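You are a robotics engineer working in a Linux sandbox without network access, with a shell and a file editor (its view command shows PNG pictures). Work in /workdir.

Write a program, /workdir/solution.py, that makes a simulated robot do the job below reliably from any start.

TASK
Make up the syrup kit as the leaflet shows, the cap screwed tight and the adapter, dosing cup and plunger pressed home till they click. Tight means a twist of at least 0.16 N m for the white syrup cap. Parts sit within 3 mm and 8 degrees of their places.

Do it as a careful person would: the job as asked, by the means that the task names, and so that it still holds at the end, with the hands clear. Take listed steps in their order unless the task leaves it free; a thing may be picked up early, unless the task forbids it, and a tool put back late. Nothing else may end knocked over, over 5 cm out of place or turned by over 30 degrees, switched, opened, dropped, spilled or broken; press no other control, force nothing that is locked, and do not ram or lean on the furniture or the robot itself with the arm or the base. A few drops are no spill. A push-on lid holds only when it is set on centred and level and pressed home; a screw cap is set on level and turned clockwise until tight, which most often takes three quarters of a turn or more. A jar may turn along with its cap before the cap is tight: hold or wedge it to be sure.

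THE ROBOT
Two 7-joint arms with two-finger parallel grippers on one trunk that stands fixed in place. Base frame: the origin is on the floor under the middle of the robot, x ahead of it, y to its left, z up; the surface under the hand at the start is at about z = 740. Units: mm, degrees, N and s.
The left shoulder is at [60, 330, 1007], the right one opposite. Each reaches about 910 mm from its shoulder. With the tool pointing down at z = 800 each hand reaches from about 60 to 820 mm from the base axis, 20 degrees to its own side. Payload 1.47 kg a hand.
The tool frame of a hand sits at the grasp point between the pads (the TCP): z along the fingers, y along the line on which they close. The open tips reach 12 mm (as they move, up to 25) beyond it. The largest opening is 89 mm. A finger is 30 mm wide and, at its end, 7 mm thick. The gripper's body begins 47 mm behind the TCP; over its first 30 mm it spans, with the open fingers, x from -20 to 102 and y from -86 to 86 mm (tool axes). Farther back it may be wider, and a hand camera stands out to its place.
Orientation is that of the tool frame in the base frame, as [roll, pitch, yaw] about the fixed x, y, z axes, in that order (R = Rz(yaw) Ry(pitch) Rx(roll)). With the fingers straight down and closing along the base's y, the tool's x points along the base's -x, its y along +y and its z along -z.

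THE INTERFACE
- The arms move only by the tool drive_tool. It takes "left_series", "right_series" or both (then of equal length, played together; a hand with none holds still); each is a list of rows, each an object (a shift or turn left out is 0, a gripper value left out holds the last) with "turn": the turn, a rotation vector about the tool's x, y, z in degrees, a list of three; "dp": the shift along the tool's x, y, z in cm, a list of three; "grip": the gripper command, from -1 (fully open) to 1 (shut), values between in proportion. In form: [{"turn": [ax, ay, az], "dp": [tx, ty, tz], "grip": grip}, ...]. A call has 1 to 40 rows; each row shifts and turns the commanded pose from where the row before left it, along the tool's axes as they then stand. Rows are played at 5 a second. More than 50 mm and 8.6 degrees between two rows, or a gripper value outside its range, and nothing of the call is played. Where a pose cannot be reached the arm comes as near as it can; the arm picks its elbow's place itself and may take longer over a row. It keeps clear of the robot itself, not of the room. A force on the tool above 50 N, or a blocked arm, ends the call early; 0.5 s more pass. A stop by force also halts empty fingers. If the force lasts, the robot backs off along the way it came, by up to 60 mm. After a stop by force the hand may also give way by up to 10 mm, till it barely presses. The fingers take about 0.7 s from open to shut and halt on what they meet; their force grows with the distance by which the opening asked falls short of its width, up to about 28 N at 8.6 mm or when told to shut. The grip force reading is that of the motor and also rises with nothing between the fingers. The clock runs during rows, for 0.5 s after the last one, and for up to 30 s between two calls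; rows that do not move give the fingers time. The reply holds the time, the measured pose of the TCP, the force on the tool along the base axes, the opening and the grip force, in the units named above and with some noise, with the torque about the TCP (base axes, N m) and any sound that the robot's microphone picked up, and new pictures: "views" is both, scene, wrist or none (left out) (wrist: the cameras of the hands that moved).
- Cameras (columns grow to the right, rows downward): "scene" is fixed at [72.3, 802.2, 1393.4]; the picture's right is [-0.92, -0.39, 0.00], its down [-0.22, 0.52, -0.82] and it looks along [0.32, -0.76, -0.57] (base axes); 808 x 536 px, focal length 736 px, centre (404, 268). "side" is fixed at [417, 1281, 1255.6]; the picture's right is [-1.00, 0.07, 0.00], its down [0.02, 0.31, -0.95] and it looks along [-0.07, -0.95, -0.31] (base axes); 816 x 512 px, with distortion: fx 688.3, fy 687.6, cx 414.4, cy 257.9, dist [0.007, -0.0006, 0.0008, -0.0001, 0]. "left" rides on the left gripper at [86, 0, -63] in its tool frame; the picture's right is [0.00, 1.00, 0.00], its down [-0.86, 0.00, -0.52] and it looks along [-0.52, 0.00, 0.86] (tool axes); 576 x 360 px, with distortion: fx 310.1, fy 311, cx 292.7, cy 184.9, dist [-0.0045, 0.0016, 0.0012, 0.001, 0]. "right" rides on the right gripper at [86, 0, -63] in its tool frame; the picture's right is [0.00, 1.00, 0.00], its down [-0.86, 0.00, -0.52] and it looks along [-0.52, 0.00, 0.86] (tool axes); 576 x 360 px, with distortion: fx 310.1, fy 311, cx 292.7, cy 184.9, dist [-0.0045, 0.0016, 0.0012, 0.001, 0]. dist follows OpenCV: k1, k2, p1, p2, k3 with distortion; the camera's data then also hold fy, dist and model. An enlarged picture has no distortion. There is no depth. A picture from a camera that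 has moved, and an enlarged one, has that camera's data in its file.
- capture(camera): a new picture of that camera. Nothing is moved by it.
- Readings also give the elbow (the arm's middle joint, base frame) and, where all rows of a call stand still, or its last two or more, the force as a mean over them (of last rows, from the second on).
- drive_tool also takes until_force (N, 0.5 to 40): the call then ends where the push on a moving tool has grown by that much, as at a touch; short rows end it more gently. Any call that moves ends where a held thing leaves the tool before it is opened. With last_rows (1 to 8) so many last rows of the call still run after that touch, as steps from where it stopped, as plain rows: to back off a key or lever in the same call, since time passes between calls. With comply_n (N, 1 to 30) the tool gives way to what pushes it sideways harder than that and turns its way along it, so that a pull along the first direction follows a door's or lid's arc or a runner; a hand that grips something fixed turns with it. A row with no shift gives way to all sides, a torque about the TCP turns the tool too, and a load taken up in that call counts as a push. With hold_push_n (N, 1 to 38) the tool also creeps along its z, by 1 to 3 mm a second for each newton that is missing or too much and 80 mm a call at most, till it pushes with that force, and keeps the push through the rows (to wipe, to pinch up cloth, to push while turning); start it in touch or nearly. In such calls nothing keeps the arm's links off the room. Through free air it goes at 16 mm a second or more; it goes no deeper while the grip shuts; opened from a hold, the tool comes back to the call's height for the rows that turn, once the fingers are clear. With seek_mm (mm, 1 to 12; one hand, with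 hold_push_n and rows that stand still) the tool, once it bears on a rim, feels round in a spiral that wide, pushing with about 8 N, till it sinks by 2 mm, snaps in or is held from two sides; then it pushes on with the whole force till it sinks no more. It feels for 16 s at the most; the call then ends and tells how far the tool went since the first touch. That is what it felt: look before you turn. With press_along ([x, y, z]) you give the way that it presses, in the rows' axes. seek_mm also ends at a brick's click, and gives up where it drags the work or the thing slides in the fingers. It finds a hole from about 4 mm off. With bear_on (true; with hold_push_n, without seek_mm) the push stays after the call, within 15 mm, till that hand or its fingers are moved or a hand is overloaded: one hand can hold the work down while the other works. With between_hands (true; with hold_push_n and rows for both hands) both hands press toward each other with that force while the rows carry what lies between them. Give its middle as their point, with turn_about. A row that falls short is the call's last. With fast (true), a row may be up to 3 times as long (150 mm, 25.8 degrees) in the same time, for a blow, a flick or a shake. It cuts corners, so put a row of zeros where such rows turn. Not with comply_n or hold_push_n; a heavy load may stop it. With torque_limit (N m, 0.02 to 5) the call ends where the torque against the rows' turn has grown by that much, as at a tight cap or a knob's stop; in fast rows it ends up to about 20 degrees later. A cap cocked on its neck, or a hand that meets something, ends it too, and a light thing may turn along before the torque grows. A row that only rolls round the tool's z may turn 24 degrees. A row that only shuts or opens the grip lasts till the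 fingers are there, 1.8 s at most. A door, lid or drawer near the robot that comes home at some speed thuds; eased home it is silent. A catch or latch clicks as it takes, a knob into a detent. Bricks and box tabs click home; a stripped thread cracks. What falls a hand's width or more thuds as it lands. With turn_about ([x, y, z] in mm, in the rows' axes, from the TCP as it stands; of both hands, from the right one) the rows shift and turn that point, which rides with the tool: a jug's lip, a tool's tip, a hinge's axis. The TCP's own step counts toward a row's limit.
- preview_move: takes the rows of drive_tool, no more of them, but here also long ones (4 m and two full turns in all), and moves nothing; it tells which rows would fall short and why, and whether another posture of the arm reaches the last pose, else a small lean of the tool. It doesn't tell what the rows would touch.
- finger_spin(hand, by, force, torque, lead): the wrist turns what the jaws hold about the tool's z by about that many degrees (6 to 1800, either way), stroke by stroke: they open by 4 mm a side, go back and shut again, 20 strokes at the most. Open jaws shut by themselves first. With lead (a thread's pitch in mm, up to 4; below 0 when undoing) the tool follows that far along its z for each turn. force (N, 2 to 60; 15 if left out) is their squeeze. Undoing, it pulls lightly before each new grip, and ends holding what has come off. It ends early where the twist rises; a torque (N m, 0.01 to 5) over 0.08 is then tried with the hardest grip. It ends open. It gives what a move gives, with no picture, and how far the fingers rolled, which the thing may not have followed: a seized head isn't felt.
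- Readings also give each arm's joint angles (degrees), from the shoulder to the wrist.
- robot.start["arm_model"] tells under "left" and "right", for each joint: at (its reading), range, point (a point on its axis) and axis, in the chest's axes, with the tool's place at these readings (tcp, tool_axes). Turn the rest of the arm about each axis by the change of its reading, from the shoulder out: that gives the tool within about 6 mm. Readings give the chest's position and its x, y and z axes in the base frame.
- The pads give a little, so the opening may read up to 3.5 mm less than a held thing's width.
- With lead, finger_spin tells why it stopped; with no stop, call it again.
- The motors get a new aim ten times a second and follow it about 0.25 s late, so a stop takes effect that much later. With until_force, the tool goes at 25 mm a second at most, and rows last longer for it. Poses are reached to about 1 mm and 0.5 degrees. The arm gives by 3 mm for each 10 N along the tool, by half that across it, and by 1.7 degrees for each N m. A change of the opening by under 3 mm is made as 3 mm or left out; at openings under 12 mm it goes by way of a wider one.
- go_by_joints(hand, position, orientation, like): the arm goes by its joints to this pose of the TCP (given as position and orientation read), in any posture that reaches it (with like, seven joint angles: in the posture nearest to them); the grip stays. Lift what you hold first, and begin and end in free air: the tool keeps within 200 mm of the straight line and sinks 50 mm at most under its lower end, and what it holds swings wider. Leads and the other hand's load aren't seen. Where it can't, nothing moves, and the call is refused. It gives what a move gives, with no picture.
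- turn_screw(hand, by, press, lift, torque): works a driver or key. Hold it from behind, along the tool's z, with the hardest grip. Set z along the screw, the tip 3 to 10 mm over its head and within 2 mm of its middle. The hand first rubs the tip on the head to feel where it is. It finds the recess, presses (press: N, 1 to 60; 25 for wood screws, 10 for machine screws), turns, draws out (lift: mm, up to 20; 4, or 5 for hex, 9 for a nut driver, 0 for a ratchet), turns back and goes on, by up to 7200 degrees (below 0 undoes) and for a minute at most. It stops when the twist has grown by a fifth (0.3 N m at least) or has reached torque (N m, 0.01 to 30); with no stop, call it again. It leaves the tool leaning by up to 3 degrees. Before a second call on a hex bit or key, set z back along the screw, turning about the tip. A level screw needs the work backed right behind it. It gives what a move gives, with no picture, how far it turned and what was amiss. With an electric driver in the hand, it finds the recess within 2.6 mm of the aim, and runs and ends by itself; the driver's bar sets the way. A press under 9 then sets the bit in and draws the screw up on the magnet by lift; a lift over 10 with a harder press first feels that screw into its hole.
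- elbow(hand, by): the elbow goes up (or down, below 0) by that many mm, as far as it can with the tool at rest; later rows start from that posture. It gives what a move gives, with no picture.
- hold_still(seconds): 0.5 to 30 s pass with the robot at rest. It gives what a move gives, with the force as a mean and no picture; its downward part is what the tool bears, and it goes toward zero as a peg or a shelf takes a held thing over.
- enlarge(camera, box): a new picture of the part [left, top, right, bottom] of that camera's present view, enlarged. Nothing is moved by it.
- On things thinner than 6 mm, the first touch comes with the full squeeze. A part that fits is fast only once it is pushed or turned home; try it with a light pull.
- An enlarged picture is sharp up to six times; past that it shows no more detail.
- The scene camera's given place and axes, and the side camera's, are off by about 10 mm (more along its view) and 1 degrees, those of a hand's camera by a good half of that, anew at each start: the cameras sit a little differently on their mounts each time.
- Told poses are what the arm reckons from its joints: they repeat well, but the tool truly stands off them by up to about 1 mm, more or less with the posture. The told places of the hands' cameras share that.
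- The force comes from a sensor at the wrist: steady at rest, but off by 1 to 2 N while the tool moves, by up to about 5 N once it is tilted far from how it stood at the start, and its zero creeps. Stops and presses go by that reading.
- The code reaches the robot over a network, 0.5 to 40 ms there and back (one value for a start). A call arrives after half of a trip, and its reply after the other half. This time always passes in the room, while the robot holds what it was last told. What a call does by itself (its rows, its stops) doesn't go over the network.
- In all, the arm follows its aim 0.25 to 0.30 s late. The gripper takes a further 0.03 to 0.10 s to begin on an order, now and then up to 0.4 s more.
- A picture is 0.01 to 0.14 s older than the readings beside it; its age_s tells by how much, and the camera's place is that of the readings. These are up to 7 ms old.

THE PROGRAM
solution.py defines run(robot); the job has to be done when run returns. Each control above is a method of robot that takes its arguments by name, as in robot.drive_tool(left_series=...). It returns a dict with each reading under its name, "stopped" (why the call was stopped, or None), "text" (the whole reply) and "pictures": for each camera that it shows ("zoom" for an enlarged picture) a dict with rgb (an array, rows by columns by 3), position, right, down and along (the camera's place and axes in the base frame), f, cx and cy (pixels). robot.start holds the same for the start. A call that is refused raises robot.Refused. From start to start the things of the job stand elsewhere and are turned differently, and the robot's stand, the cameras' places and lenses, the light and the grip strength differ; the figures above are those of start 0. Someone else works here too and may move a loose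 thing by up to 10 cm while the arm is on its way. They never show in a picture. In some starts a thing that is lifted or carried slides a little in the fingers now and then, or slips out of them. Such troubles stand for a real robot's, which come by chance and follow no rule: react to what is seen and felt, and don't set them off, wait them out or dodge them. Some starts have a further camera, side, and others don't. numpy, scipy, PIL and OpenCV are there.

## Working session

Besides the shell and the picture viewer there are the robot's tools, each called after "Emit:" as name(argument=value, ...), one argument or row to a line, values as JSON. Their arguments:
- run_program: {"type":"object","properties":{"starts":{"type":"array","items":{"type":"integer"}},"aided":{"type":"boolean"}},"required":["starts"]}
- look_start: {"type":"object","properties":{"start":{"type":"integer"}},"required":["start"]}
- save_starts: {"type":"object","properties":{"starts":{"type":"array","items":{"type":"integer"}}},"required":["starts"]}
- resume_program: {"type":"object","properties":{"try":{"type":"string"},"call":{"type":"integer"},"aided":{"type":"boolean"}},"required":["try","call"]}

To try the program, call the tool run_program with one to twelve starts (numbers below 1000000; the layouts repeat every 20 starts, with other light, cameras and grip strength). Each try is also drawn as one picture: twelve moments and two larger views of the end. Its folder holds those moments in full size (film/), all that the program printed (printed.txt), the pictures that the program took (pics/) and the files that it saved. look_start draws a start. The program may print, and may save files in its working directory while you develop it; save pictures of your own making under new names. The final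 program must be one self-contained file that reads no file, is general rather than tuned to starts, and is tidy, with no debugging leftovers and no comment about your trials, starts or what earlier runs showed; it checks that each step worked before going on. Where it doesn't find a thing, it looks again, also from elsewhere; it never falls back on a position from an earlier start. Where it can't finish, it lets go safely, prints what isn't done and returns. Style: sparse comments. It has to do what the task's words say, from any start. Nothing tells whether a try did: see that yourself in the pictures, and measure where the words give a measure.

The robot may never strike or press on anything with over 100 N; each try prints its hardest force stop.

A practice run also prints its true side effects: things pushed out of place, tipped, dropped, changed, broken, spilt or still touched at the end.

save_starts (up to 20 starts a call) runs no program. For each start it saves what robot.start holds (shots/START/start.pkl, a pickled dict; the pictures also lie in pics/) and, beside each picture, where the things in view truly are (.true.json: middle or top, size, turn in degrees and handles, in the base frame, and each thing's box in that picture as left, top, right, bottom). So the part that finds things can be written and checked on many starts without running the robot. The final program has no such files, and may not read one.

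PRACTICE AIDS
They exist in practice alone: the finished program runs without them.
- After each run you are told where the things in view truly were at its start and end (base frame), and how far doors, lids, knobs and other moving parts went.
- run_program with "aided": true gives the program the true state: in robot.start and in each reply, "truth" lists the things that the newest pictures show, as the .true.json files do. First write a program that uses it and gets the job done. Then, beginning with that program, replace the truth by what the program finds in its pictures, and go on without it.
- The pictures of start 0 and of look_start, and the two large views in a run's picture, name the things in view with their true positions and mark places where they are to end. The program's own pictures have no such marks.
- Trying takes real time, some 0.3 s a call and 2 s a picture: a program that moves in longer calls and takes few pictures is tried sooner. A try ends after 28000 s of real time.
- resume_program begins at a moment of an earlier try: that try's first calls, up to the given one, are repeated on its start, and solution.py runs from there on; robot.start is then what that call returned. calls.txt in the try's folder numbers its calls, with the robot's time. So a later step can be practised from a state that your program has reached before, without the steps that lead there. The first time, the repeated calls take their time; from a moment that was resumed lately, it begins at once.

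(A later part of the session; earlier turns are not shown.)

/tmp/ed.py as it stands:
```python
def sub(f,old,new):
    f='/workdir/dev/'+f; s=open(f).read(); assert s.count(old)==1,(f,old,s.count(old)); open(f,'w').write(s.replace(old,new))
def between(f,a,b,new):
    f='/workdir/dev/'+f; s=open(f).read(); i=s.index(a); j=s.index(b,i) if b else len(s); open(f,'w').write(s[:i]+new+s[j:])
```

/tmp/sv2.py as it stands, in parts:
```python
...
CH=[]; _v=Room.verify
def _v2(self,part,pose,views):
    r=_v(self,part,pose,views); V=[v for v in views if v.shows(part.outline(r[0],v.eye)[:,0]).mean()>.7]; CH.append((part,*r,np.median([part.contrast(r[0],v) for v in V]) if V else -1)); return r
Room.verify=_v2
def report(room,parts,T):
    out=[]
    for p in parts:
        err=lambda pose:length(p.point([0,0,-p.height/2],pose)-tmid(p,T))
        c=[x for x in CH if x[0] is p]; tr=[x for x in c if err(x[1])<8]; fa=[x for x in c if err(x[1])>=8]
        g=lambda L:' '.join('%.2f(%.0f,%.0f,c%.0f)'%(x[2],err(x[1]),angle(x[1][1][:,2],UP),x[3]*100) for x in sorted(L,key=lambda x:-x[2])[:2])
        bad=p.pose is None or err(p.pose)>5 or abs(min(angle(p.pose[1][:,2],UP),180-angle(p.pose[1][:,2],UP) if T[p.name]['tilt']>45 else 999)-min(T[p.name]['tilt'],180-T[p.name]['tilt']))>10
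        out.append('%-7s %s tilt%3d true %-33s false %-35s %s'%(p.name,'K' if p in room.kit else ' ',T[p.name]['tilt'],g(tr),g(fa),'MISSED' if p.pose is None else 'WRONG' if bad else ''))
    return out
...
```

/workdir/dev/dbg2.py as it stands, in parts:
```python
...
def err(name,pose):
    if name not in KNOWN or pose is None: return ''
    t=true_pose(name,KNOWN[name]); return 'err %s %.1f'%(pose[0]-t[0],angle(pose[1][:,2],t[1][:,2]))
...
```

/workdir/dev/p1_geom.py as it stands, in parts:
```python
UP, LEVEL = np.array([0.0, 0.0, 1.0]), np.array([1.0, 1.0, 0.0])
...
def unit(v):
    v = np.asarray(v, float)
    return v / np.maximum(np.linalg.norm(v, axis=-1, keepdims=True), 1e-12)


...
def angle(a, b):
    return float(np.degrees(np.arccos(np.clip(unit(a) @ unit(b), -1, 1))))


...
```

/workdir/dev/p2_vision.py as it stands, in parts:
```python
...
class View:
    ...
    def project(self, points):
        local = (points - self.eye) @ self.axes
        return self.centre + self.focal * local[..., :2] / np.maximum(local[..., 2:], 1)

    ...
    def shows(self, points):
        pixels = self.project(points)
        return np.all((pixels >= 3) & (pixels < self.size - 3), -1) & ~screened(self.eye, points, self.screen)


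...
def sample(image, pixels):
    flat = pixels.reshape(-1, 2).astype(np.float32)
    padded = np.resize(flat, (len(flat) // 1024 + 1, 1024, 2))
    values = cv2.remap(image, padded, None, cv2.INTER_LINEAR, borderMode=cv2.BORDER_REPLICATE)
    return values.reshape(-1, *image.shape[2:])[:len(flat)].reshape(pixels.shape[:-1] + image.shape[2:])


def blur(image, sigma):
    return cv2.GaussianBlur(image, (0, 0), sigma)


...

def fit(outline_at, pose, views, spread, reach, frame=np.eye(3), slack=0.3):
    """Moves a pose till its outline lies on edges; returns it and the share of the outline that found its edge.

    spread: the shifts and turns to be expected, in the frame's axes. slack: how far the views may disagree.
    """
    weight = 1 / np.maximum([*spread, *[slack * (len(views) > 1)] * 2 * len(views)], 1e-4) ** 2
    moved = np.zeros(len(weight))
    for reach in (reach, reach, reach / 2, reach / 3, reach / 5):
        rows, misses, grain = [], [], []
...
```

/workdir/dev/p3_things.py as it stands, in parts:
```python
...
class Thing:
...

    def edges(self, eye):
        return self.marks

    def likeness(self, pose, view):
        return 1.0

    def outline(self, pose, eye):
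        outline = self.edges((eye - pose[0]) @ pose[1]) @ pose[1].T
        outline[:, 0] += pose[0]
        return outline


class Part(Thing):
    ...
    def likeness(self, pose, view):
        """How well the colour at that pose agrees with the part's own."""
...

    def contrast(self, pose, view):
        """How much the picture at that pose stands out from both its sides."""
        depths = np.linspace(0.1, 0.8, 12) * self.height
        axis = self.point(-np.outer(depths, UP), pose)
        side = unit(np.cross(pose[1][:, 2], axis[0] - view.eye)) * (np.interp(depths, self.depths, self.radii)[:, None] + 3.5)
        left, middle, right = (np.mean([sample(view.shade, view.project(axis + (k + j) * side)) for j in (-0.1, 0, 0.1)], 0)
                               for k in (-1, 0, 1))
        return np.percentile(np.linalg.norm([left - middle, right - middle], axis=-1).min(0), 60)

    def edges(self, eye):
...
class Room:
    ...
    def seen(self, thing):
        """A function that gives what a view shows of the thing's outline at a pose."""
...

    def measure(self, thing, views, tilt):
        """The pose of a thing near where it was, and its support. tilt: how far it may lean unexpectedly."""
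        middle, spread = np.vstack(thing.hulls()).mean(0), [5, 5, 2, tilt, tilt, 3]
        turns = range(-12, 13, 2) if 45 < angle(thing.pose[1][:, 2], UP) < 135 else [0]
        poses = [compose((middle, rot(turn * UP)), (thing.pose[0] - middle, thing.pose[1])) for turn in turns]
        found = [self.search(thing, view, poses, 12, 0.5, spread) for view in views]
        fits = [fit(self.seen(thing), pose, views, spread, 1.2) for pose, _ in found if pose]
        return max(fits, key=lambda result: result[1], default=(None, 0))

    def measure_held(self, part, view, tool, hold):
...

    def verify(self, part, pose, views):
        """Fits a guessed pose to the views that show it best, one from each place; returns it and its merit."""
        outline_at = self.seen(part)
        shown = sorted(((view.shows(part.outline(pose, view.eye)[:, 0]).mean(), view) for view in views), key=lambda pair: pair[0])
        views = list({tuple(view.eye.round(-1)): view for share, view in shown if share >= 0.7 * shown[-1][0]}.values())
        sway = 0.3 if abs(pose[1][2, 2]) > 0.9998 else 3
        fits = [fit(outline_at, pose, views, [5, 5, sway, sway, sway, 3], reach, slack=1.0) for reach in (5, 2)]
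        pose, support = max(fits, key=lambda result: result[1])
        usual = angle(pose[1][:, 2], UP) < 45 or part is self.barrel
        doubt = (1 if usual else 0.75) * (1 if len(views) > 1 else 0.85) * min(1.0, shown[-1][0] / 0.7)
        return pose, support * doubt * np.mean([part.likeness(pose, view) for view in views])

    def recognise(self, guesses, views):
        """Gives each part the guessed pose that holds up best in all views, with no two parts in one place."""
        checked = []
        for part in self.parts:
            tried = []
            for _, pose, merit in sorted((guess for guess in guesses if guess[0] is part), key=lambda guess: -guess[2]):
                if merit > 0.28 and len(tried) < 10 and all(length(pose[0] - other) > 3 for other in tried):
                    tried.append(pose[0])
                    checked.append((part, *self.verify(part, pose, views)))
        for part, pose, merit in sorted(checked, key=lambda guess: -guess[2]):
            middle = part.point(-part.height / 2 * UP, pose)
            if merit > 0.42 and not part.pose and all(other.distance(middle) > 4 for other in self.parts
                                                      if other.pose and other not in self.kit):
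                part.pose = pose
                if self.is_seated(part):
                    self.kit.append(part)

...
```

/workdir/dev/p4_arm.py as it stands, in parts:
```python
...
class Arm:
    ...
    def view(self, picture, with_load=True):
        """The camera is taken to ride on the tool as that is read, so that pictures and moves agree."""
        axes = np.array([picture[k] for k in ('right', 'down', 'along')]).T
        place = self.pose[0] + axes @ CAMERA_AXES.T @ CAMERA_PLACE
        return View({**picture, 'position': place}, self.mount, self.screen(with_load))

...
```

```bash
cd /workdir; export OMP_NUM_THREADS=1; python3 - <<'E'
exec(open('/tmp/ed.py').read())
sub('p2_vision.py',"def fit(outline_at",'''def clarity(view, outline):
    """How well the picture's slopes run square to an outline, in the weaker half of it."""
    if len(outline) < 12:
        return 0.0
    scale, pixels = view.scale(outline[:, 0].mean(0)), view.project(outline[:, 0])
    along = unit(view.project(outline[:, 0] + 0.1 * outline[:, 1]) - pixels) * scale / 2
    shade = blur(view.shade, 0.8 * scale)
    square, lengthwise = (np.linalg.norm(sample(shade, pixels + step) - sample(shade, pixels - step), axis=-1)
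                          for step in (along[:, ::-1] * [1, -1], along))
    scores = (square / (square + 2 * lengthwise + 0.02))[np.argsort(np.arctan2(*(pixels - pixels.mean(0)).T))]
    return float(np.sort([sector.mean() for sector in np.array_split(scores, 6)])[:3].mean())


def fit(outline_at''')
f='p3_things.py'
between(f,"\n    def contrast(self","\n    def edges(self, eye):\n        def flanks","")
sub(f,'''        fits = [fit(self.seen(thing), pose, views, spread, 1.2) for pose, _ in found if pose]
        return max(fits, key=lambda result: result[1], default=(None, 0))
''','''        fits = [self.confirm(thing, pose, views, spread, 1.2, 0.3) for pose, _ in found if pose]
        return max(fits, key=lambda result: result[1], default=(None, 0))
''')
sub(f,'''    def measure(self, thing, views, tilt):
        """The pose of a thing near where it was, and its support.''','''    def confirm(self, thing, pose, views, spread, reach, slack):
        """Fits a pose to several views at once; returns it and its merit."""
        outline_at = self.seen(thing)
        pose, support = fit(outline_at, pose, views, spread, reach, slack=slack)
        outlines = [outline_at(pose, view) for view in views]
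        clear, like = np.average([(clarity(view, outline), thing.likeness(pose, view)) for view, outline in zip(views, outlines)],
                                 0, [len(outline) + 0.1 for outline in outlines])
        return pose, np.sqrt(support * clear) * like

    def measure(self, thing, views, tilt):
        """The pose of a thing near where it was, and its merit.''')
between(f,"    def verify(self","    def recognise(self",'''    def verify(self, part, pose, views):
        """Fits a guessed pose to the views that show it best, one from each place; returns it and its merit."""
        shown = sorted(((view.shows(part.outline(pose, view.eye)[:, 0]).mean(), view) for view in views), key=lambda pair: pair[0])
        views = list({tuple(view.eye.round(-1)): view for share, view in shown if share >= 0.7 * shown[-1][0]}.values())
        sway = 0.3 if abs(pose[1][2, 2]) > 0.9998 else 3
        pose, merit = max((self.confirm(part, pose, views, [5, 5, sway, sway, sway, 3], reach, 1.0) for reach in (5, 2)),
                          key=lambda result: result[1])
        usual = angle(pose[1][:, 2], UP) < 45 or part is self.barrel
        return pose, merit * (1 if usual else 0.8) * (1 if len(views) > 1 else 0.9) * min(1.0, shown[-1][0] / 0.7)

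''')
sub(f,"if merit > 0.42 and not","if merit > 0.35 and not")
s=open('/tmp/sv2.py').read()
s=s.replace("V=[v for v in views if v.shows(part.outline(r[0],v.eye)[:,0]).mean()>.7]; CH.append((part,*r,np.median([part.contrast(r[0],v) for v in V]) if V else -1))","CH.append((part,*r))")
s=s.replace("'%.2f(%.0f,%.0f,c%.0f)'%(x[2],err(x[1]),angle(x[1][1][:,2],UP),x[3]*100)","'%.2f(%.0f,%.0f)'%(x[2],err(x[1]),angle(x[1][1][:,2],UP))").replace("%-33s false %-35s","%-25s false %-27s")
open('/tmp/sv2.py','w').write(s)
E
python3 /tmp/sv2.py > /tmp/o.txt; grep -v "^plunger\|^adapter\|^bottle" /tmp/o.txt;  grep "^plunger\|^adapter\|^bottle" /tmp/o.txt | grep "MISS\|WRONG"; python3 /tmp/rp.py 031 bottle,adapter,cap,cup,barrel,plunger,holder 0.62 | grep -v "held\|pre "
```

```text
barrel  02912 None   tilt 85 true 0.51(2,85)                false 0.29(45,88) 0.25(142,85)    
barrel  02942 None   tilt 85 true 0.53(1,85)                false 0.44(210,86) 0.31(205,85)   
barrel  03043 3   tilt 93 true 0.39(3,93) 0.35(1,85)     false 0.18(207,88) 0.11(197,85)   
barrel  03045 3   tilt 85 true 0.42(3,86) 0.31(2,94)     false 0.33(8,93) 0.26(281,88)     
barrel  03047 3   tilt 85 true 0.37(1,85)                false 0.29(156,93) 0.22(224,85)   
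barrel  03052 3   tilt 85 true 0.41(2,86) 0.41(2,86)     false 0.26(87,90) 0.26(108,81)    
barrel  03143 1   tilt 93 true 0.39(5,90) 0.37(3,96)     false 0.27(259,81) 0.21(433,81)   
barrel  03143 2   tilt 93 true 0.38(0,93) 0.38(2,94)     false 0.28(363,81) 0.25(440,81)   
barrel  03145 1   tilt 85 true 0.43(1,88) 0.37(4,93)     false 0.28(101,86) 0.28(280,84)   
barrel  03145 2   tilt 85 true 0.45(2,86) 0.42(1,85)     false 0.27(62,83) 0.26(98,87)     
barrel  03147 1   tilt 85 true 0.45(2,84)                false 0.29(321,88) 0.27(320,87)   
barrel  03147 2   tilt 85 true 0.44(2,84) 0.39(3,83)     false                             
barrel  03150 1   tilt 85 true 0.47(2,85)                false 0.22(275,82) 0.22(169,84)   
barrel  03152 1   tilt 85 true 0.46(1,85)                false 0.24(93,84) 0.23(105,80)    
barrel  03152 2   tilt 85 true 0.45(0,85)                false 0.38(374,81) 0.37(123,89)   
barrel  03155 1   tilt 85 true 0.60(1,85) 0.37(4,90)     false 0.35(73,86) 0.32(44,86)     
barrel  03155 2   tilt 85 true 0.49(1,85) 0.48(2,85)     false 0.25(267,95) 0.11(234,81)   
cap     02912 None   tilt  0 true 0.73(0,0) 0.64(0,180)     false 0.29(294,180) 0.28(105,180) 
cap     02942 None   tilt  0 true 0.60(2,0) 0.55(3,180)     false 0.34(282,30) 0.32(156,88)   
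cap     03043 3   tilt  0 true 0.60(1,0) 0.60(1,0)       false 0.26(88,0) 0.23(87,180)     
cap     03045 3   tilt  0 true 0.60(1,0) 0.56(1,180)     false 0.28(222,0) 0.28(172,93)    
cap     03047 3   tilt  0 true 0.71(0,0) 0.69(1,1)       false 0.38(369,16) 0.28(375,180)  
cap     03052 3   tilt  0 true 0.68(1,0) 0.52(2,180)     false 0.32(297,0) 0.27(332,95)    
cap     03143 1   tilt  0 true 0.67(1,0) 0.55(0,180)     false 0.34(418,180) 0.33(97,0)    
cap     03143 2   tilt  0 true 0.67(0,0) 0.66(0,180)     false 0.76(183,94) 0.38(420,180)  WRONG
cap     03145 1   tilt  0 true 0.62(0,0) 0.53(0,180)     false 0.28(168,180) 0.27(211,0)   
cap     03145 2   tilt  0 true 0.63(1,0) 0.56(1,180)     false 0.34(296,93) 0.24(201,180)  
cap     03147 1   tilt  0 true 0.61(2,0) 0.47(6,10)      false 0.38(370,11) 0.34(371,0)    
cap     03150 1   tilt  0 true 0.68(1,0) 0.68(1,0)       false 0.40(453,14) 0.30(458,180)  
cap     03152 1   tilt  0 true 0.68(1,0) 0.55(1,180)     false 0.36(285,180) 0.35(390,97)  
cap     03155 1   tilt  0 true 0.62(1,0) 0.61(1,0)       false 0.37(288,180) 0.28(87,97)   
cup     02912 None   tilt  0 true 0.50(2,0) 0.41(2,180)     false 0.25(136,88) 0.17(124,94)   
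cup     02942 None   tilt  0 true 0.48(2,0) 0.37(1,180)     false 0.32(224,25) 0.32(232,0)    
cup     03043 3   tilt  0 true 0.49(2,0) 0.47(1,0)       false 0.31(336,0) 0.28(337,180)   
cup     03045 3   tilt  0 true 0.46(1,0) 0.35(1,180)     false 0.32(147,0) 0.28(148,180)   
cup     03047 3   tilt  0 true 0.49(1,0) 0.41(6,9)       false 0.43(358,0) 0.39(372,12)    
cup     03052 3   tilt  0 true 0.58(1,0) 0.48(1,180)     false 0.28(297,180) 0.22(104,88)  
cup     03143 1   tilt  0 true 0.64(3,0) 0.48(3,180)     false 0.34(333,0) 0.29(424,180)   
cup     03143 2   tilt  0 true 0.55(2,0) 0.54(2,0)       false 0.34(423,180) 0.17(209,87)  
cup     03145 1   tilt  0 true 0.48(1,0) 0.41(1,180)     false 0.25(149,180) 0.21(125,91)  
cup     03145 2   tilt  0 true 0.48(1,0) 0.40(1,180)     false 0.36(128,0) 0.29(144,0)     
cup     03147 1   tilt  0 true 0.54(1,0) 0.54(1,0)       false 0.25(249,90) 0.19(227,180)  
cup     03150 1   tilt  0 true 0.49(7,9) 0.49(7,8)       false 0.36(457,0) 0.26(213,92)    WRONG
cup     03152 1   tilt  0 true 0.50(1,0) 0.40(1,180)     false 0.29(295,180) 0.28(278,93)  
cup     03155 1   tilt  0 true 0.47(1,0) 0.36(1,180)     false 0.36(196,0) 0.30(196,180)   
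[2, 3, 4, 4, 5, 3, 4, 5, 6, 5, 3, 1, 4, 0, 6, 1, 5, 1]
bottle  03147 1   tilt  0 true                           false                             MISSED
plunger 03150 2 K tilt  0 true 0.70(7,5)                 false                             WRONG
031_43 #524 look barr 0.00>0.60 err [-0.7  1.5  1.2] 10.0 end moved [-5.  -3.5  1. ] 10.0
031_43 #585 look barr 0.00>0.60 err [-0.3  1.5  1.2] 10.0 end moved [-4.6 -3.5  1.1] 10.0
031_43 #645 look barr 0.00>0.59 err [-0.5  1.3  1.4] 10.0 end moved [-4.8 -3.7  1.3] 10.0
031_45 #806 look plun 0.00>0.21 err [-2.4  3.5  0.1] 8.9 end moved [-0.6 -2.5  0.9] 8.9
031_47 #436 look barr 0.00>0.60 err [0.1 0.1 0.4] 2.8 end moved [-2.8 -0.7  1. ] 1.9
031_47 #529 look barr 0.00>0.59 err [0.1 0.1 0.9] 2.8 end moved [1.8 0.5 1.4] 2.8
031_47 #613 look barr 0.00>0.59 err [0.1 0.  0.8] 2.8 end moved [1.8 0.4 1.4] 2.8
031_47 #714 look barr 0.00>0.59 err [0.1 0.  0.9] 2.8 end moved [1.8 0.4 1.4] 2.8
031_50 #448 look barr 0.99>0.62 err [ 1.  -0.2  0.9] 0.4 end moved [ 0.1  0.7 -0.3] 0.4
031_50 #490 look plun 0.00>0.38 err [ 3.2  2.  19.4] 0.5 end moved [ 1.6  1.4 -0. ] 0.4
031_52 #449 look barr 0.00>0.49 err [ 0.1 -0.6 -0.8] 2.1 end moved [-2.4 -3.  -0.6] 1.1
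031_52 #565 look barr 0.71>0.56 err [-0.3 -0.4  0.5] 6.9 end moved [ 0.1 -3.5 -0.5] 1.9
031_52 #577 look barr 0.55>0.51 err [-0.4 -0.5  0.1] 6.9 end moved [-0.2 -0.1 -0.7] 0.2
031_52 #655 look plun 0.50>0.39 err [ 5.   6.1 18. ] 0.9 end moved [ 5.6  6.8 -0.6] 0.9
031_52 #663 look plun 0.00>0.39 err [ 2.1  2.  19.3] 1.2 end moved [-6.4 -5.6  0.4] 1.6
031_55 #484 look barr 0.00>0.44 err [ 0.1 -0.1 -0.9] 2.2 end moved [-2.   1.7 -0.9] 2.2
031_55 #579 look barr 0.00>0.45 err [ 0.3 -0.5 -1. ] 2.4 end moved [ 1.3 -1.7 -0.9] 2.4
031_55 #641 look barr 0.00>0.44 err [-0.1  0.1 -1.2] 2.2 end moved [ 0.9 -1.  -1.3] 2.2
031_55 #695 look barr 0.00>0.45 err [ 0.3 -0.6 -0.8] 2.6 end moved [ 1.4 -2.  -0.7] 2.6
mean 0.7556309870659103 223
```

```bash
cd /workdir/dev; wc -l *.py; cat mk.sh; cat /tmp/ed.py; cat p0_head.py p1_geom.py
```

```text
   15 c1.py
   15 c2.py
   20 c3.py
   12 c4.py
   36 dbg.py
   60 dbg2.py
   22 off.py
   13 p0_head.py
  197 p1_geom.py
  156 p2_vision.py
  349 p3_things.py
  222 p4_arm.py
  141 p5_look.py
  293 p6_job.py
   10 sheet.py
 1561 total
#!/bin/bash
cd /workdir; cat dev/p[0-9]*.py "$@" > solution.py; python3 -m py_compile solution.py
def sub(f,old,new):
    f='/workdir/dev/'+f; s=open(f).read(); assert s.count(old)==1,(f,old,s.count(old)); open(f,'w').write(s.replace(old,new))
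def between(f,a,b,new):
    f='/workdir/dev/'+f; s=open(f).read(); i=s.index(a); j=s.index(b,i) if b else len(s); open(f,'w').write(s[:i]+new+s[j:])
"""Makes up the syrup kit: bottle, adapter, cap, dosing cup, syringe barrel and plunger.

Units are mm, degrees and N. A pose is a pair (position, rotation matrix) in the base frame.
"""
import re
from collections import namedtuple

import cv2
import numpy as np
from scipy import ndimage
from scipy.optimize import least_squares
from scipy.spatial.transform import Rotation

UP, LEVEL = np.array([0.0, 0.0, 1.0]), np.array([1.0, 1.0, 0.0])
TABLE_Z, BOARD_Z, HOLDER_Z = 740.0, 748.0, 784.0
FULL_OPENING, PADS, TWIST = 88.8, 15 * UP, 0.21
PARKED, RAISED = np.array([0.0, -52, 0, 135, 0, 97, 90]), np.array([0.0, -20, 0, 110, 0, 90, 90])


class Trouble(Exception):
    """A step went wrong in a way that looking again and retrying may mend."""


# ---------------------------------------------------------------- geometry

def unit(v):
    v = np.asarray(v, float)
    return v / np.maximum(np.linalg.norm(v, axis=-1, keepdims=True), 1e-12)


def length(v):
    return float(np.linalg.norm(v))


def rot(vector):
    return Rotation.from_rotvec(np.array(vector, float), degrees=True).as_matrix()


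def rotvec(R):
    return Rotation.from_matrix(R).as_rotvec(degrees=True)


def angle(a, b):
    return float(np.degrees(np.arccos(np.clip(unit(a) @ unit(b), -1, 1))))


def azimuth(v):
    return float(np.degrees(np.arctan2(v[1], v[0])))


def heading(yaw):
    return rot([0, 0, yaw])[:, 0]


def align(a, b):
    """The shortest rotation that takes direction a to direction b."""
    normal = np.cross(unit(a), unit(b))
    return rot(angle(a, b) * (unit(normal) if length(normal) > 1e-9 else across(a)[0]))


def across(axis):
    """Two unit vectors square to axis and to each other."""
    axis = unit(axis)
    u = unit(np.cross(axis, np.where(np.abs(axis[..., 2:]) < 0.9, UP, [1.0, 0, 0])))
    return u, np.cross(axis, u)


def downward(yaw, tilt=0.0):
    """Fingers down with the camera toward yaw; tilt swings the fingertips toward the camera's side."""
    return rot([0, 0, yaw]) @ np.diag([1.0, -1, -1]) @ rot([0, tilt, 0])


def blend(a, b, share):
    return a[0] + share * (b[0] - a[0]), a[1] @ rot(share * rotvec(a[1].T @ b[1]))


def compose(outer, inner):
    return outer[0] + outer[1] @ inner[0], outer[1] @ inner[1]


def relative(outer, pose):
    return (pose[0] - outer[0]) @ outer[1], outer[1].T @ pose[1]


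def placed(pose, spheres):
    return np.column_stack([pose[0] + spheres[:, :3] @ pose[1].T, spheres[:, 3]])


def lattice(*ranges):
    return np.stack(np.meshgrid(*ranges, indexing='ij'), -1).reshape(-1, len(ranges))


def upright(axis):
    """A rotation whose third column is axis and whose second is level."""
    side = across(axis)[0]
    return np.array([np.cross(side, unit(axis)), side, unit(axis)]).T


def box_distance(points, low, high):
    d = np.array([np.maximum(a - p, p - b) for p, a, b in zip(np.moveaxis(points, -1, 0), low, high)])
    return np.linalg.norm(np.maximum(d, 0), axis=0) + np.minimum(d.max(0), 0)


def ring(centre, radius, count):
    """A level circle as an outline: rows of a point and its tangent."""
    t = np.linspace(0, 2 * np.pi, count, endpoint=False)
    outward = np.stack([np.cos(t), np.sin(t), 0 * t], -1)
    return np.stack([centre + radius * outward, np.cross(UP, outward)], 1)


def line(start, end, count):
    points = np.linspace(start, end, 2 * count + 1)[1::2]
    return np.stack([points, np.tile(unit(np.subtract(end, start)), (count, 1))], 1)


def rectangle(low, high, spacing):
    corners = np.array([[low[0], low[1], 0], [high[0], low[1], 0], [high[0], high[1], 0], [low[0], high[1], 0]])
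    return np.vstack([line(a, b, int(length(b - a) / spacing)) for a, b in zip(corners, np.roll(corners, -1, 0))])


# ---------------------------------------------------------------- the robot's shape

def finger_reach(opening):
    """How far the fingertips stand beyond the TCP."""
    return np.sqrt(55.0 ** 2 - (opening / 2 - 9) ** 2) - 30


def gripper_spheres(opening):
    """Rows of x, y, z and radius in the tool frame."""
    tip, y = finger_reach(opening), opening / 2
    corner = np.interp(opening, [15, 40, 89], [54, 64, 80]), np.interp(opening, [15, 40, 89], [-45, -51, -69])
    finger = np.vstack([
        lattice([-14, 14], [y + 1, y + 6], [tip - 1], [1.2]),
        lattice(np.linspace(-12, 12, 5), [y + 3.5], tip - np.array([3.6, 10, 18, 27, 36]), [3.6]),
        lattice([-3, 3], [y + 8.5], tip - np.array([13.5, 21, 29, 37]), [5.5]),
        lattice([-7, 7], [y + 11], [tip - 46], [8]),
        np.linspace([0, y + 19, tip - 54, 9], [0, *corner, 9], 4)])
    body = np.vstack([
        lattice([-8, 4, 16], np.linspace(-40, 40, 6), [-60], [13]),
        lattice([-6, 8], [-28, 0, 28], [-85], [25]),
        lattice([0], [-14, 14], [-115, -145], [39]),
        lattice([-45], [-7, 7], [-92, -112], [15]),
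        [[0, 0, -175, 40], [0, -48, -166, 12], [93, 0, -81, 20], [72, 0, -96, 9], [54, 0, -108, 9]]])
    return np.vstack([finger, finger * [1, -1, 1, 1], body])


class Chain:
    """Kinematics of one arm, for many postures at once."""

    def __init__(self, start, hand):
        model = start['arm_model'][hand]
        chest, frame = np.array(start['chest position']), np.array(start['chest axes'])
        self.rest = np.array(model['at'])
        self.low, self.high = np.array(model['range']).T
        self.points = np.array(model['point']) @ frame + chest
        self.axes = unit(np.array(model['axis']) @ frame)
        self.tcp = np.array(model['tcp']) @ frame + chest
        self.tool = rot(rotvec((np.array(model['tool_axes']) @ frame).T))
        self.side = 1 if hand == 'left' else -1

    def forward(self, joints):
        turn = np.radians(np.atleast_2d(joints) - self.rest)[:, :, None, None]
        R, shift = np.tile(np.eye(3), (len(turn), 1, 1)), 0
        points, axes = [], []
        for i in range(7):
            points.append(R @ self.points[i] + shift)
            axes.append(R @ self.axes[i])
            K = np.cross(np.eye(3), self.axes[i])
            R = R @ (np.eye(3) + np.sin(turn[:, i]) * K + (1 - np.cos(turn[:, i])) * (K @ K))
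            shift = points[-1] - R @ self.points[i]
        return R @ self.tcp + shift, R @ self.tool, np.stack(points, 1), np.stack(axes, 1)

    def inverse(self, position, rotation, seeds, steps=30):
        """Postures near the seeds, with the third joint kept as it is, and which of them reach the pose."""
        q = np.array(np.atleast_2d(seeds), float)
        for _ in range(steps):
            tcp, tool, points, axes = self.forward(q)
            miss = np.hstack([(position - tcp) / 200, np.radians(rotvec(rotation @ tool.transpose(0, 2, 1)))])
            if np.abs(miss).max() < 5e-4:
                break
            J = np.concatenate([np.cross(axes, tcp[:, None] - points) / 200, axes], 2)
            J[:, 2] = 0
            step = np.degrees(J @ np.linalg.solve(J.transpose(0, 2, 1) @ J + 2e-3 * np.eye(6), miss[..., None]))[..., 0]
            q += step / np.maximum(1, np.abs(step).max(1) / 25)[:, None]
            q[:, [4, 6]] = (q[:, [4, 6]] + 180) % 360 - 180
            q[:, [0, 1, 3, 5]] = np.clip(q, self.low, self.high)[:, [0, 1, 3, 5]]
        return q, (np.linalg.norm(miss, axis=1) < 3e-3) & (self.room(q) > 6)

    def room(self, q):
        return np.minimum(q - self.low, self.high - q).min(-1)

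    def spheres(self, joints, hand_spheres):
        """Centres (posture, sphere, xyz) and radii that cover the arm and its hand."""
        tcp, tool, p, a = self.forward(joints)
        forearm, outer, wrist = a[:, 4] * -self.side, a[:, 3] * self.side, a[:, 5] * self.side
        bend = p[:, 4] - 225 * forearm
        heel = p[:, 6] - 97 * tool[:, :, 2]
        links = [(p[:, 1], p[:, 2], 60, 5),
                 (p[:, 3] - 40 * outer, p[:, 3] + 65 * outer, 55, 3),
                 (p[:, 3] + 65 * outer, bend + 65 * outer, 52, 4),
                 (bend, p[:, 4] - 110 * forearm, 48, 3),
                 (p[:, 4] - 70 * forearm + 25 * wrist, p[:, 4] + 45 * wrist, 46, 3),
                 (p[:, 4] - 10 * wrist, heel, 46, 3),
                 (heel, p[:, 6] - 50 * tool[:, :, 2], 43, 2)]
        centres = [np.linspace(start, end, count, axis=1) for start, end, _, count in links]
        radii = [np.full(count, radius) for _, _, radius, count in links]
        centres.append(tcp[:, None] + hand_spheres[:, :3] @ tool.transpose(0, 2, 1))
        return np.concatenate(centres, 1), np.concatenate(radii + [hand_spheres[:, 3]])
```

```bash
cd /workdir/dev; cat p2_vision.py
```

```text
# ---------------------------------------------------------------- pictures

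CAMERA_PLACE = np.array([86.0, 0.0, -63.0])
CAMERA_AXES = np.array([[0, 1, 0], [-0.8555, 0, -0.5178], [-0.5178, 0, 0.8555]]).T
CAMERA_FOCAL, CAMERA_CENTRE, CAMERA_SIZE = 310.5, np.array([292.7, 184.9]), np.array([576, 360])


class View:
    """A picture and its camera. mount is the camera's shift and turn off its told place; screen: spheres in the way."""

    def __init__(self, picture, mount, screen):
        self.shade = np.log(picture['rgb'].astype(np.float32) + 10)
        self.size = np.array(self.shade.shape[1::-1])
        self.told = np.array(picture['position'], float), np.array([picture[k] for k in ('right', 'down', 'along')]).T
        self.focal = np.array([picture['f'], picture.get('fy', picture['f'])])
        self.centre = np.array([picture['cx'], picture['cy']]) - 0.5
        self.screen = screen
        self.remount(mount)

    def remount(self, mount):
        self.eye, self.axes = self.told[0] + self.told[1] @ mount[:3], self.told[1] @ rot(mount[3:])

    def project(self, points):
        local = (points - self.eye) @ self.axes
        return self.centre + self.focal * local[..., :2] / np.maximum(local[..., 2:], 1)

    def onto(self, pixels, z):
        """Where the pixels' rays meet the level z."""
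        flat = (np.asarray(pixels, float) - self.centre) / self.focal
        rays = np.concatenate([flat, np.ones_like(flat[..., :1])], -1) @ self.axes.T
        return self.eye + rays * (z - self.eye[2]) / np.minimum(rays[..., 2:], -1e-3)

    def scale(self, point):
        """Pixels to a millimetre at that point."""
        return self.focal[0] / max((point - self.eye) @ self.axes[:, 2], 20)

    def shows(self, points):
        pixels = self.project(points)
        return np.all((pixels >= 3) & (pixels < self.size - 3), -1) & ~screened(self.eye, points, self.screen)


def screened(eye, points, spheres):
    """Which points the spheres hide from the eye."""
    rays, centres = points - eye, spheres[:, :3] - eye
    along = np.clip(unit(rays) @ centres.T, 0, np.linalg.norm(rays, axis=-1, keepdims=True))
    return ((centres ** 2).sum(-1) - 2 * along * (unit(rays) @ centres.T) + along ** 2 < spheres[:, 3] ** 2).any(-1)


def sample(image, pixels):
    flat = pixels.reshape(-1, 2).astype(np.float32)
    padded = np.resize(flat, (len(flat) // 1024 + 1, 1024, 2))
    values = cv2.remap(image, padded, None, cv2.INTER_LINEAR, borderMode=cv2.BORDER_REPLICATE)
    return values.reshape(-1, *image.shape[2:])[:len(flat)].reshape(pixels.shape[:-1] + image.shape[2:])


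def blur(image, sigma):
    return cv2.GaussianBlur(image, (0, 0), sigma)


def chroma(shade):
    return shade[..., ::2] - shade[..., 1:2]


def scan(view, outlines, plane, span, cell):
    """Slides each outline over a plane (a pose) by up to span; returns its best score and the shift that gives it."""
    origin, axes = plane
    eye = (view.eye - origin) @ axes
    marks = []
    for outline in outlines:
        ends = (np.stack([outline[:, 0], outline[:, 0] + 0.1 * outline[:, 1]]) - origin) @ axes
        start, end = (eye + (ends - eye) * eye[2] / (eye[2] - ends[..., 2:]))[..., :2]
        bearing = np.round(np.arctan2(*(end - start).T[::-1]) * 8 / np.pi) % 8
        marks.append(np.column_stack([bearing, np.round(start / cell)]).astype(int))
    steps = np.ceil(np.broadcast_to(span, 2) / cell).astype(int)
    low, high = np.vstack(marks)[:, 1:].min(0) - 2, np.vstack(marks)[:, 1:].max(0) + 3
    ranges = [np.arange(a - n, b + n) * cell for a, b, n in zip(low, high, steps)]
    pixels = view.project(origin + np.stack(np.meshgrid(*ranges, indexing='ij'), -1) @ axes[:, :2].T)
    flat = sample(blur(view.shade, max(0.5, 0.4 * cell * view.scale(origin))), pixels)
    du, dv = np.gradient(blur(flat, 0.8) - blur(flat, 3), axis=(0, 1))
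    slopes = np.array([np.linalg.norm(dv * np.cos(t) - du * np.sin(t), axis=-1) for t in np.arange(8) * np.pi / 8])
    edges = slopes / (slopes + 1.5 * np.roll(slopes, 4, 0) + 0.02)
    edges = np.where(np.all((pixels > 2) & (pixels < view.size - 2), -1), edges, 0.2).astype(np.float32)
    found = []
    for mark in marks:
        total = np.zeros(2 * steps + 1, np.float32)
        for k, i, j in mark - [0, *low]:
            total += edges[k, i:i + total.shape[0], j:j + total.shape[1]]
        best = np.array(np.unravel_index(total.argmax(), total.shape))
        found.append((float(total.max()) / (len(mark) + 8), axes[:, :2] @ ((best - steps) * cell)))
    return found


def find_edges(view, outline, reach):
    """For each outline point: its pixel, its normal, and how far along that an edge lies (pixels; nan for none)."""
    pixels = view.project(outline[:, 0])
    along = unit(view.project(outline[:, 0] + 0.1 * outline[:, 1]) - pixels)
    normals = along[:, ::-1] * [1, -1]
    offsets = np.arange(-np.ceil(reach) - 4, np.ceil(reach) + 4.1, 0.5)
    spots = pixels[:, None] + offsets[:, None] * normals[:, None]
    profile = np.mean([sample(view.shade, spots + k * along[:, None]) for k in (-2, -1, 0, 1, 2)], 0)
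    slope = np.linalg.norm(2 * ndimage.gaussian_filter1d(profile, 2, axis=1, order=1, mode='nearest'), axis=-1)
    faint = np.clip(3 * np.percentile(slope, 25), 0.008, 0.03)
    before, peak, after = slope[:, :-2], slope[:, 1:-1], slope[:, 2:]
    merit = np.where((peak > faint) & (peak >= before) & (peak > after), peak ** 0.3, 0)
    merit *= np.exp(-0.5 * (offsets[1:-1] / reach) ** 2) * (np.abs(offsets[1:-1]) <= reach)
    best = np.arange(len(merit)), merit.argmax(1)
    between = 0.25 * (after - before)[best] / np.maximum((2 * peak - before - after)[best], 1e-6)
    return pixels, normals, np.where(merit[best] > 0, offsets[1:-1][best[1]] + between, np.nan)


def clarity(view, outline):
    """How well the picture's slopes run square to an outline, in the weaker half of it."""
    if len(outline) < 12:
        return 0.0
    scale, pixels = view.scale(outline[:, 0].mean(0)), view.project(outline[:, 0])
    along = unit(view.project(outline[:, 0] + 0.1 * outline[:, 1]) - pixels) * scale / 2
    shade = blur(view.shade, 0.8 * scale)
    square, lengthwise = (np.linalg.norm(sample(shade, pixels + step) - sample(shade, pixels - step), axis=-1)
                          for step in (along[:, ::-1] * [1, -1], along))
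    scores = (square / (square + 2 * lengthwise + 0.02))[np.argsort(np.arctan2(*(pixels - pixels.mean(0)).T))]
    return float(np.sort([sector.mean() for sector in np.array_split(scores, 6)])[:3].mean())


def fit(outline_at, pose, views, spread, reach, frame=np.eye(3), slack=0.3):
    """Moves a pose till its outline lies on edges; returns it and the share of the outline that found its edge.

    spread: the shifts and turns to be expected, in the frame's axes. slack: how far the views may disagree.
    """
    weight = 1 / np.maximum([*spread, *[slack * (len(views) > 1)] * 2 * len(views)], 1e-4) ** 2
    moved = np.zeros(len(weight))
    for reach in (reach, reach, reach / 2, reach / 3, reach / 5):
        rows, misses, grain = [], [], []
        for view, own in zip(views, 6 + np.arange(2 * len(views)).reshape(-1, 2)):
            outline = outline_at((pose[0] + view.axes[:, :2] @ moved[own], pose[1]), view)
            if len(outline) < 12:
                continue
            points, scale = outline[:, 0], view.scale(outline[:, 0].mean(0))
            pixels, normals, offsets = find_edges(view, outline, max(reach * scale, 2.0))
            motions = [*frame.T, *(np.radians(np.cross(axis, points - pose[0])) for axis in frame.T), *view.axes.T[:2]]
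            rows.append(np.zeros((len(points), len(weight))))
            for column, motion in zip([*range(6), *own], motions):
                rows[-1][:, column] = ((view.project(points + motion / 100) - pixels) * normals).sum(-1) * 100 / scale
            misses.append(np.nan_to_num(offsets / scale, nan=1e3))
            grain.append(np.full(len(points), max(0.22, 0.7 / scale)))
        if not rows:
            return pose, 0.0
        rows, misses, grain = np.vstack(rows), np.concatenate(misses), np.concatenate(grain)
        width, step = np.maximum(reach / 3, 0.7 * grain), np.zeros(len(weight))
        for _ in range(6):
            trust = 40 * len(views) / len(rows) / width ** 2 / (1 + ((misses - rows @ step) / width) ** 2) ** 2
            step = np.linalg.solve(rows.T * trust @ rows + np.diag(weight), rows.T * trust @ misses - weight * moved)
        moved += step
        pose = pose[0] + frame @ step[:3], rot(frame @ step[3:6]) @ pose[1]
    return pose, float(np.mean(np.abs(misses - rows @ step) < grain))
```

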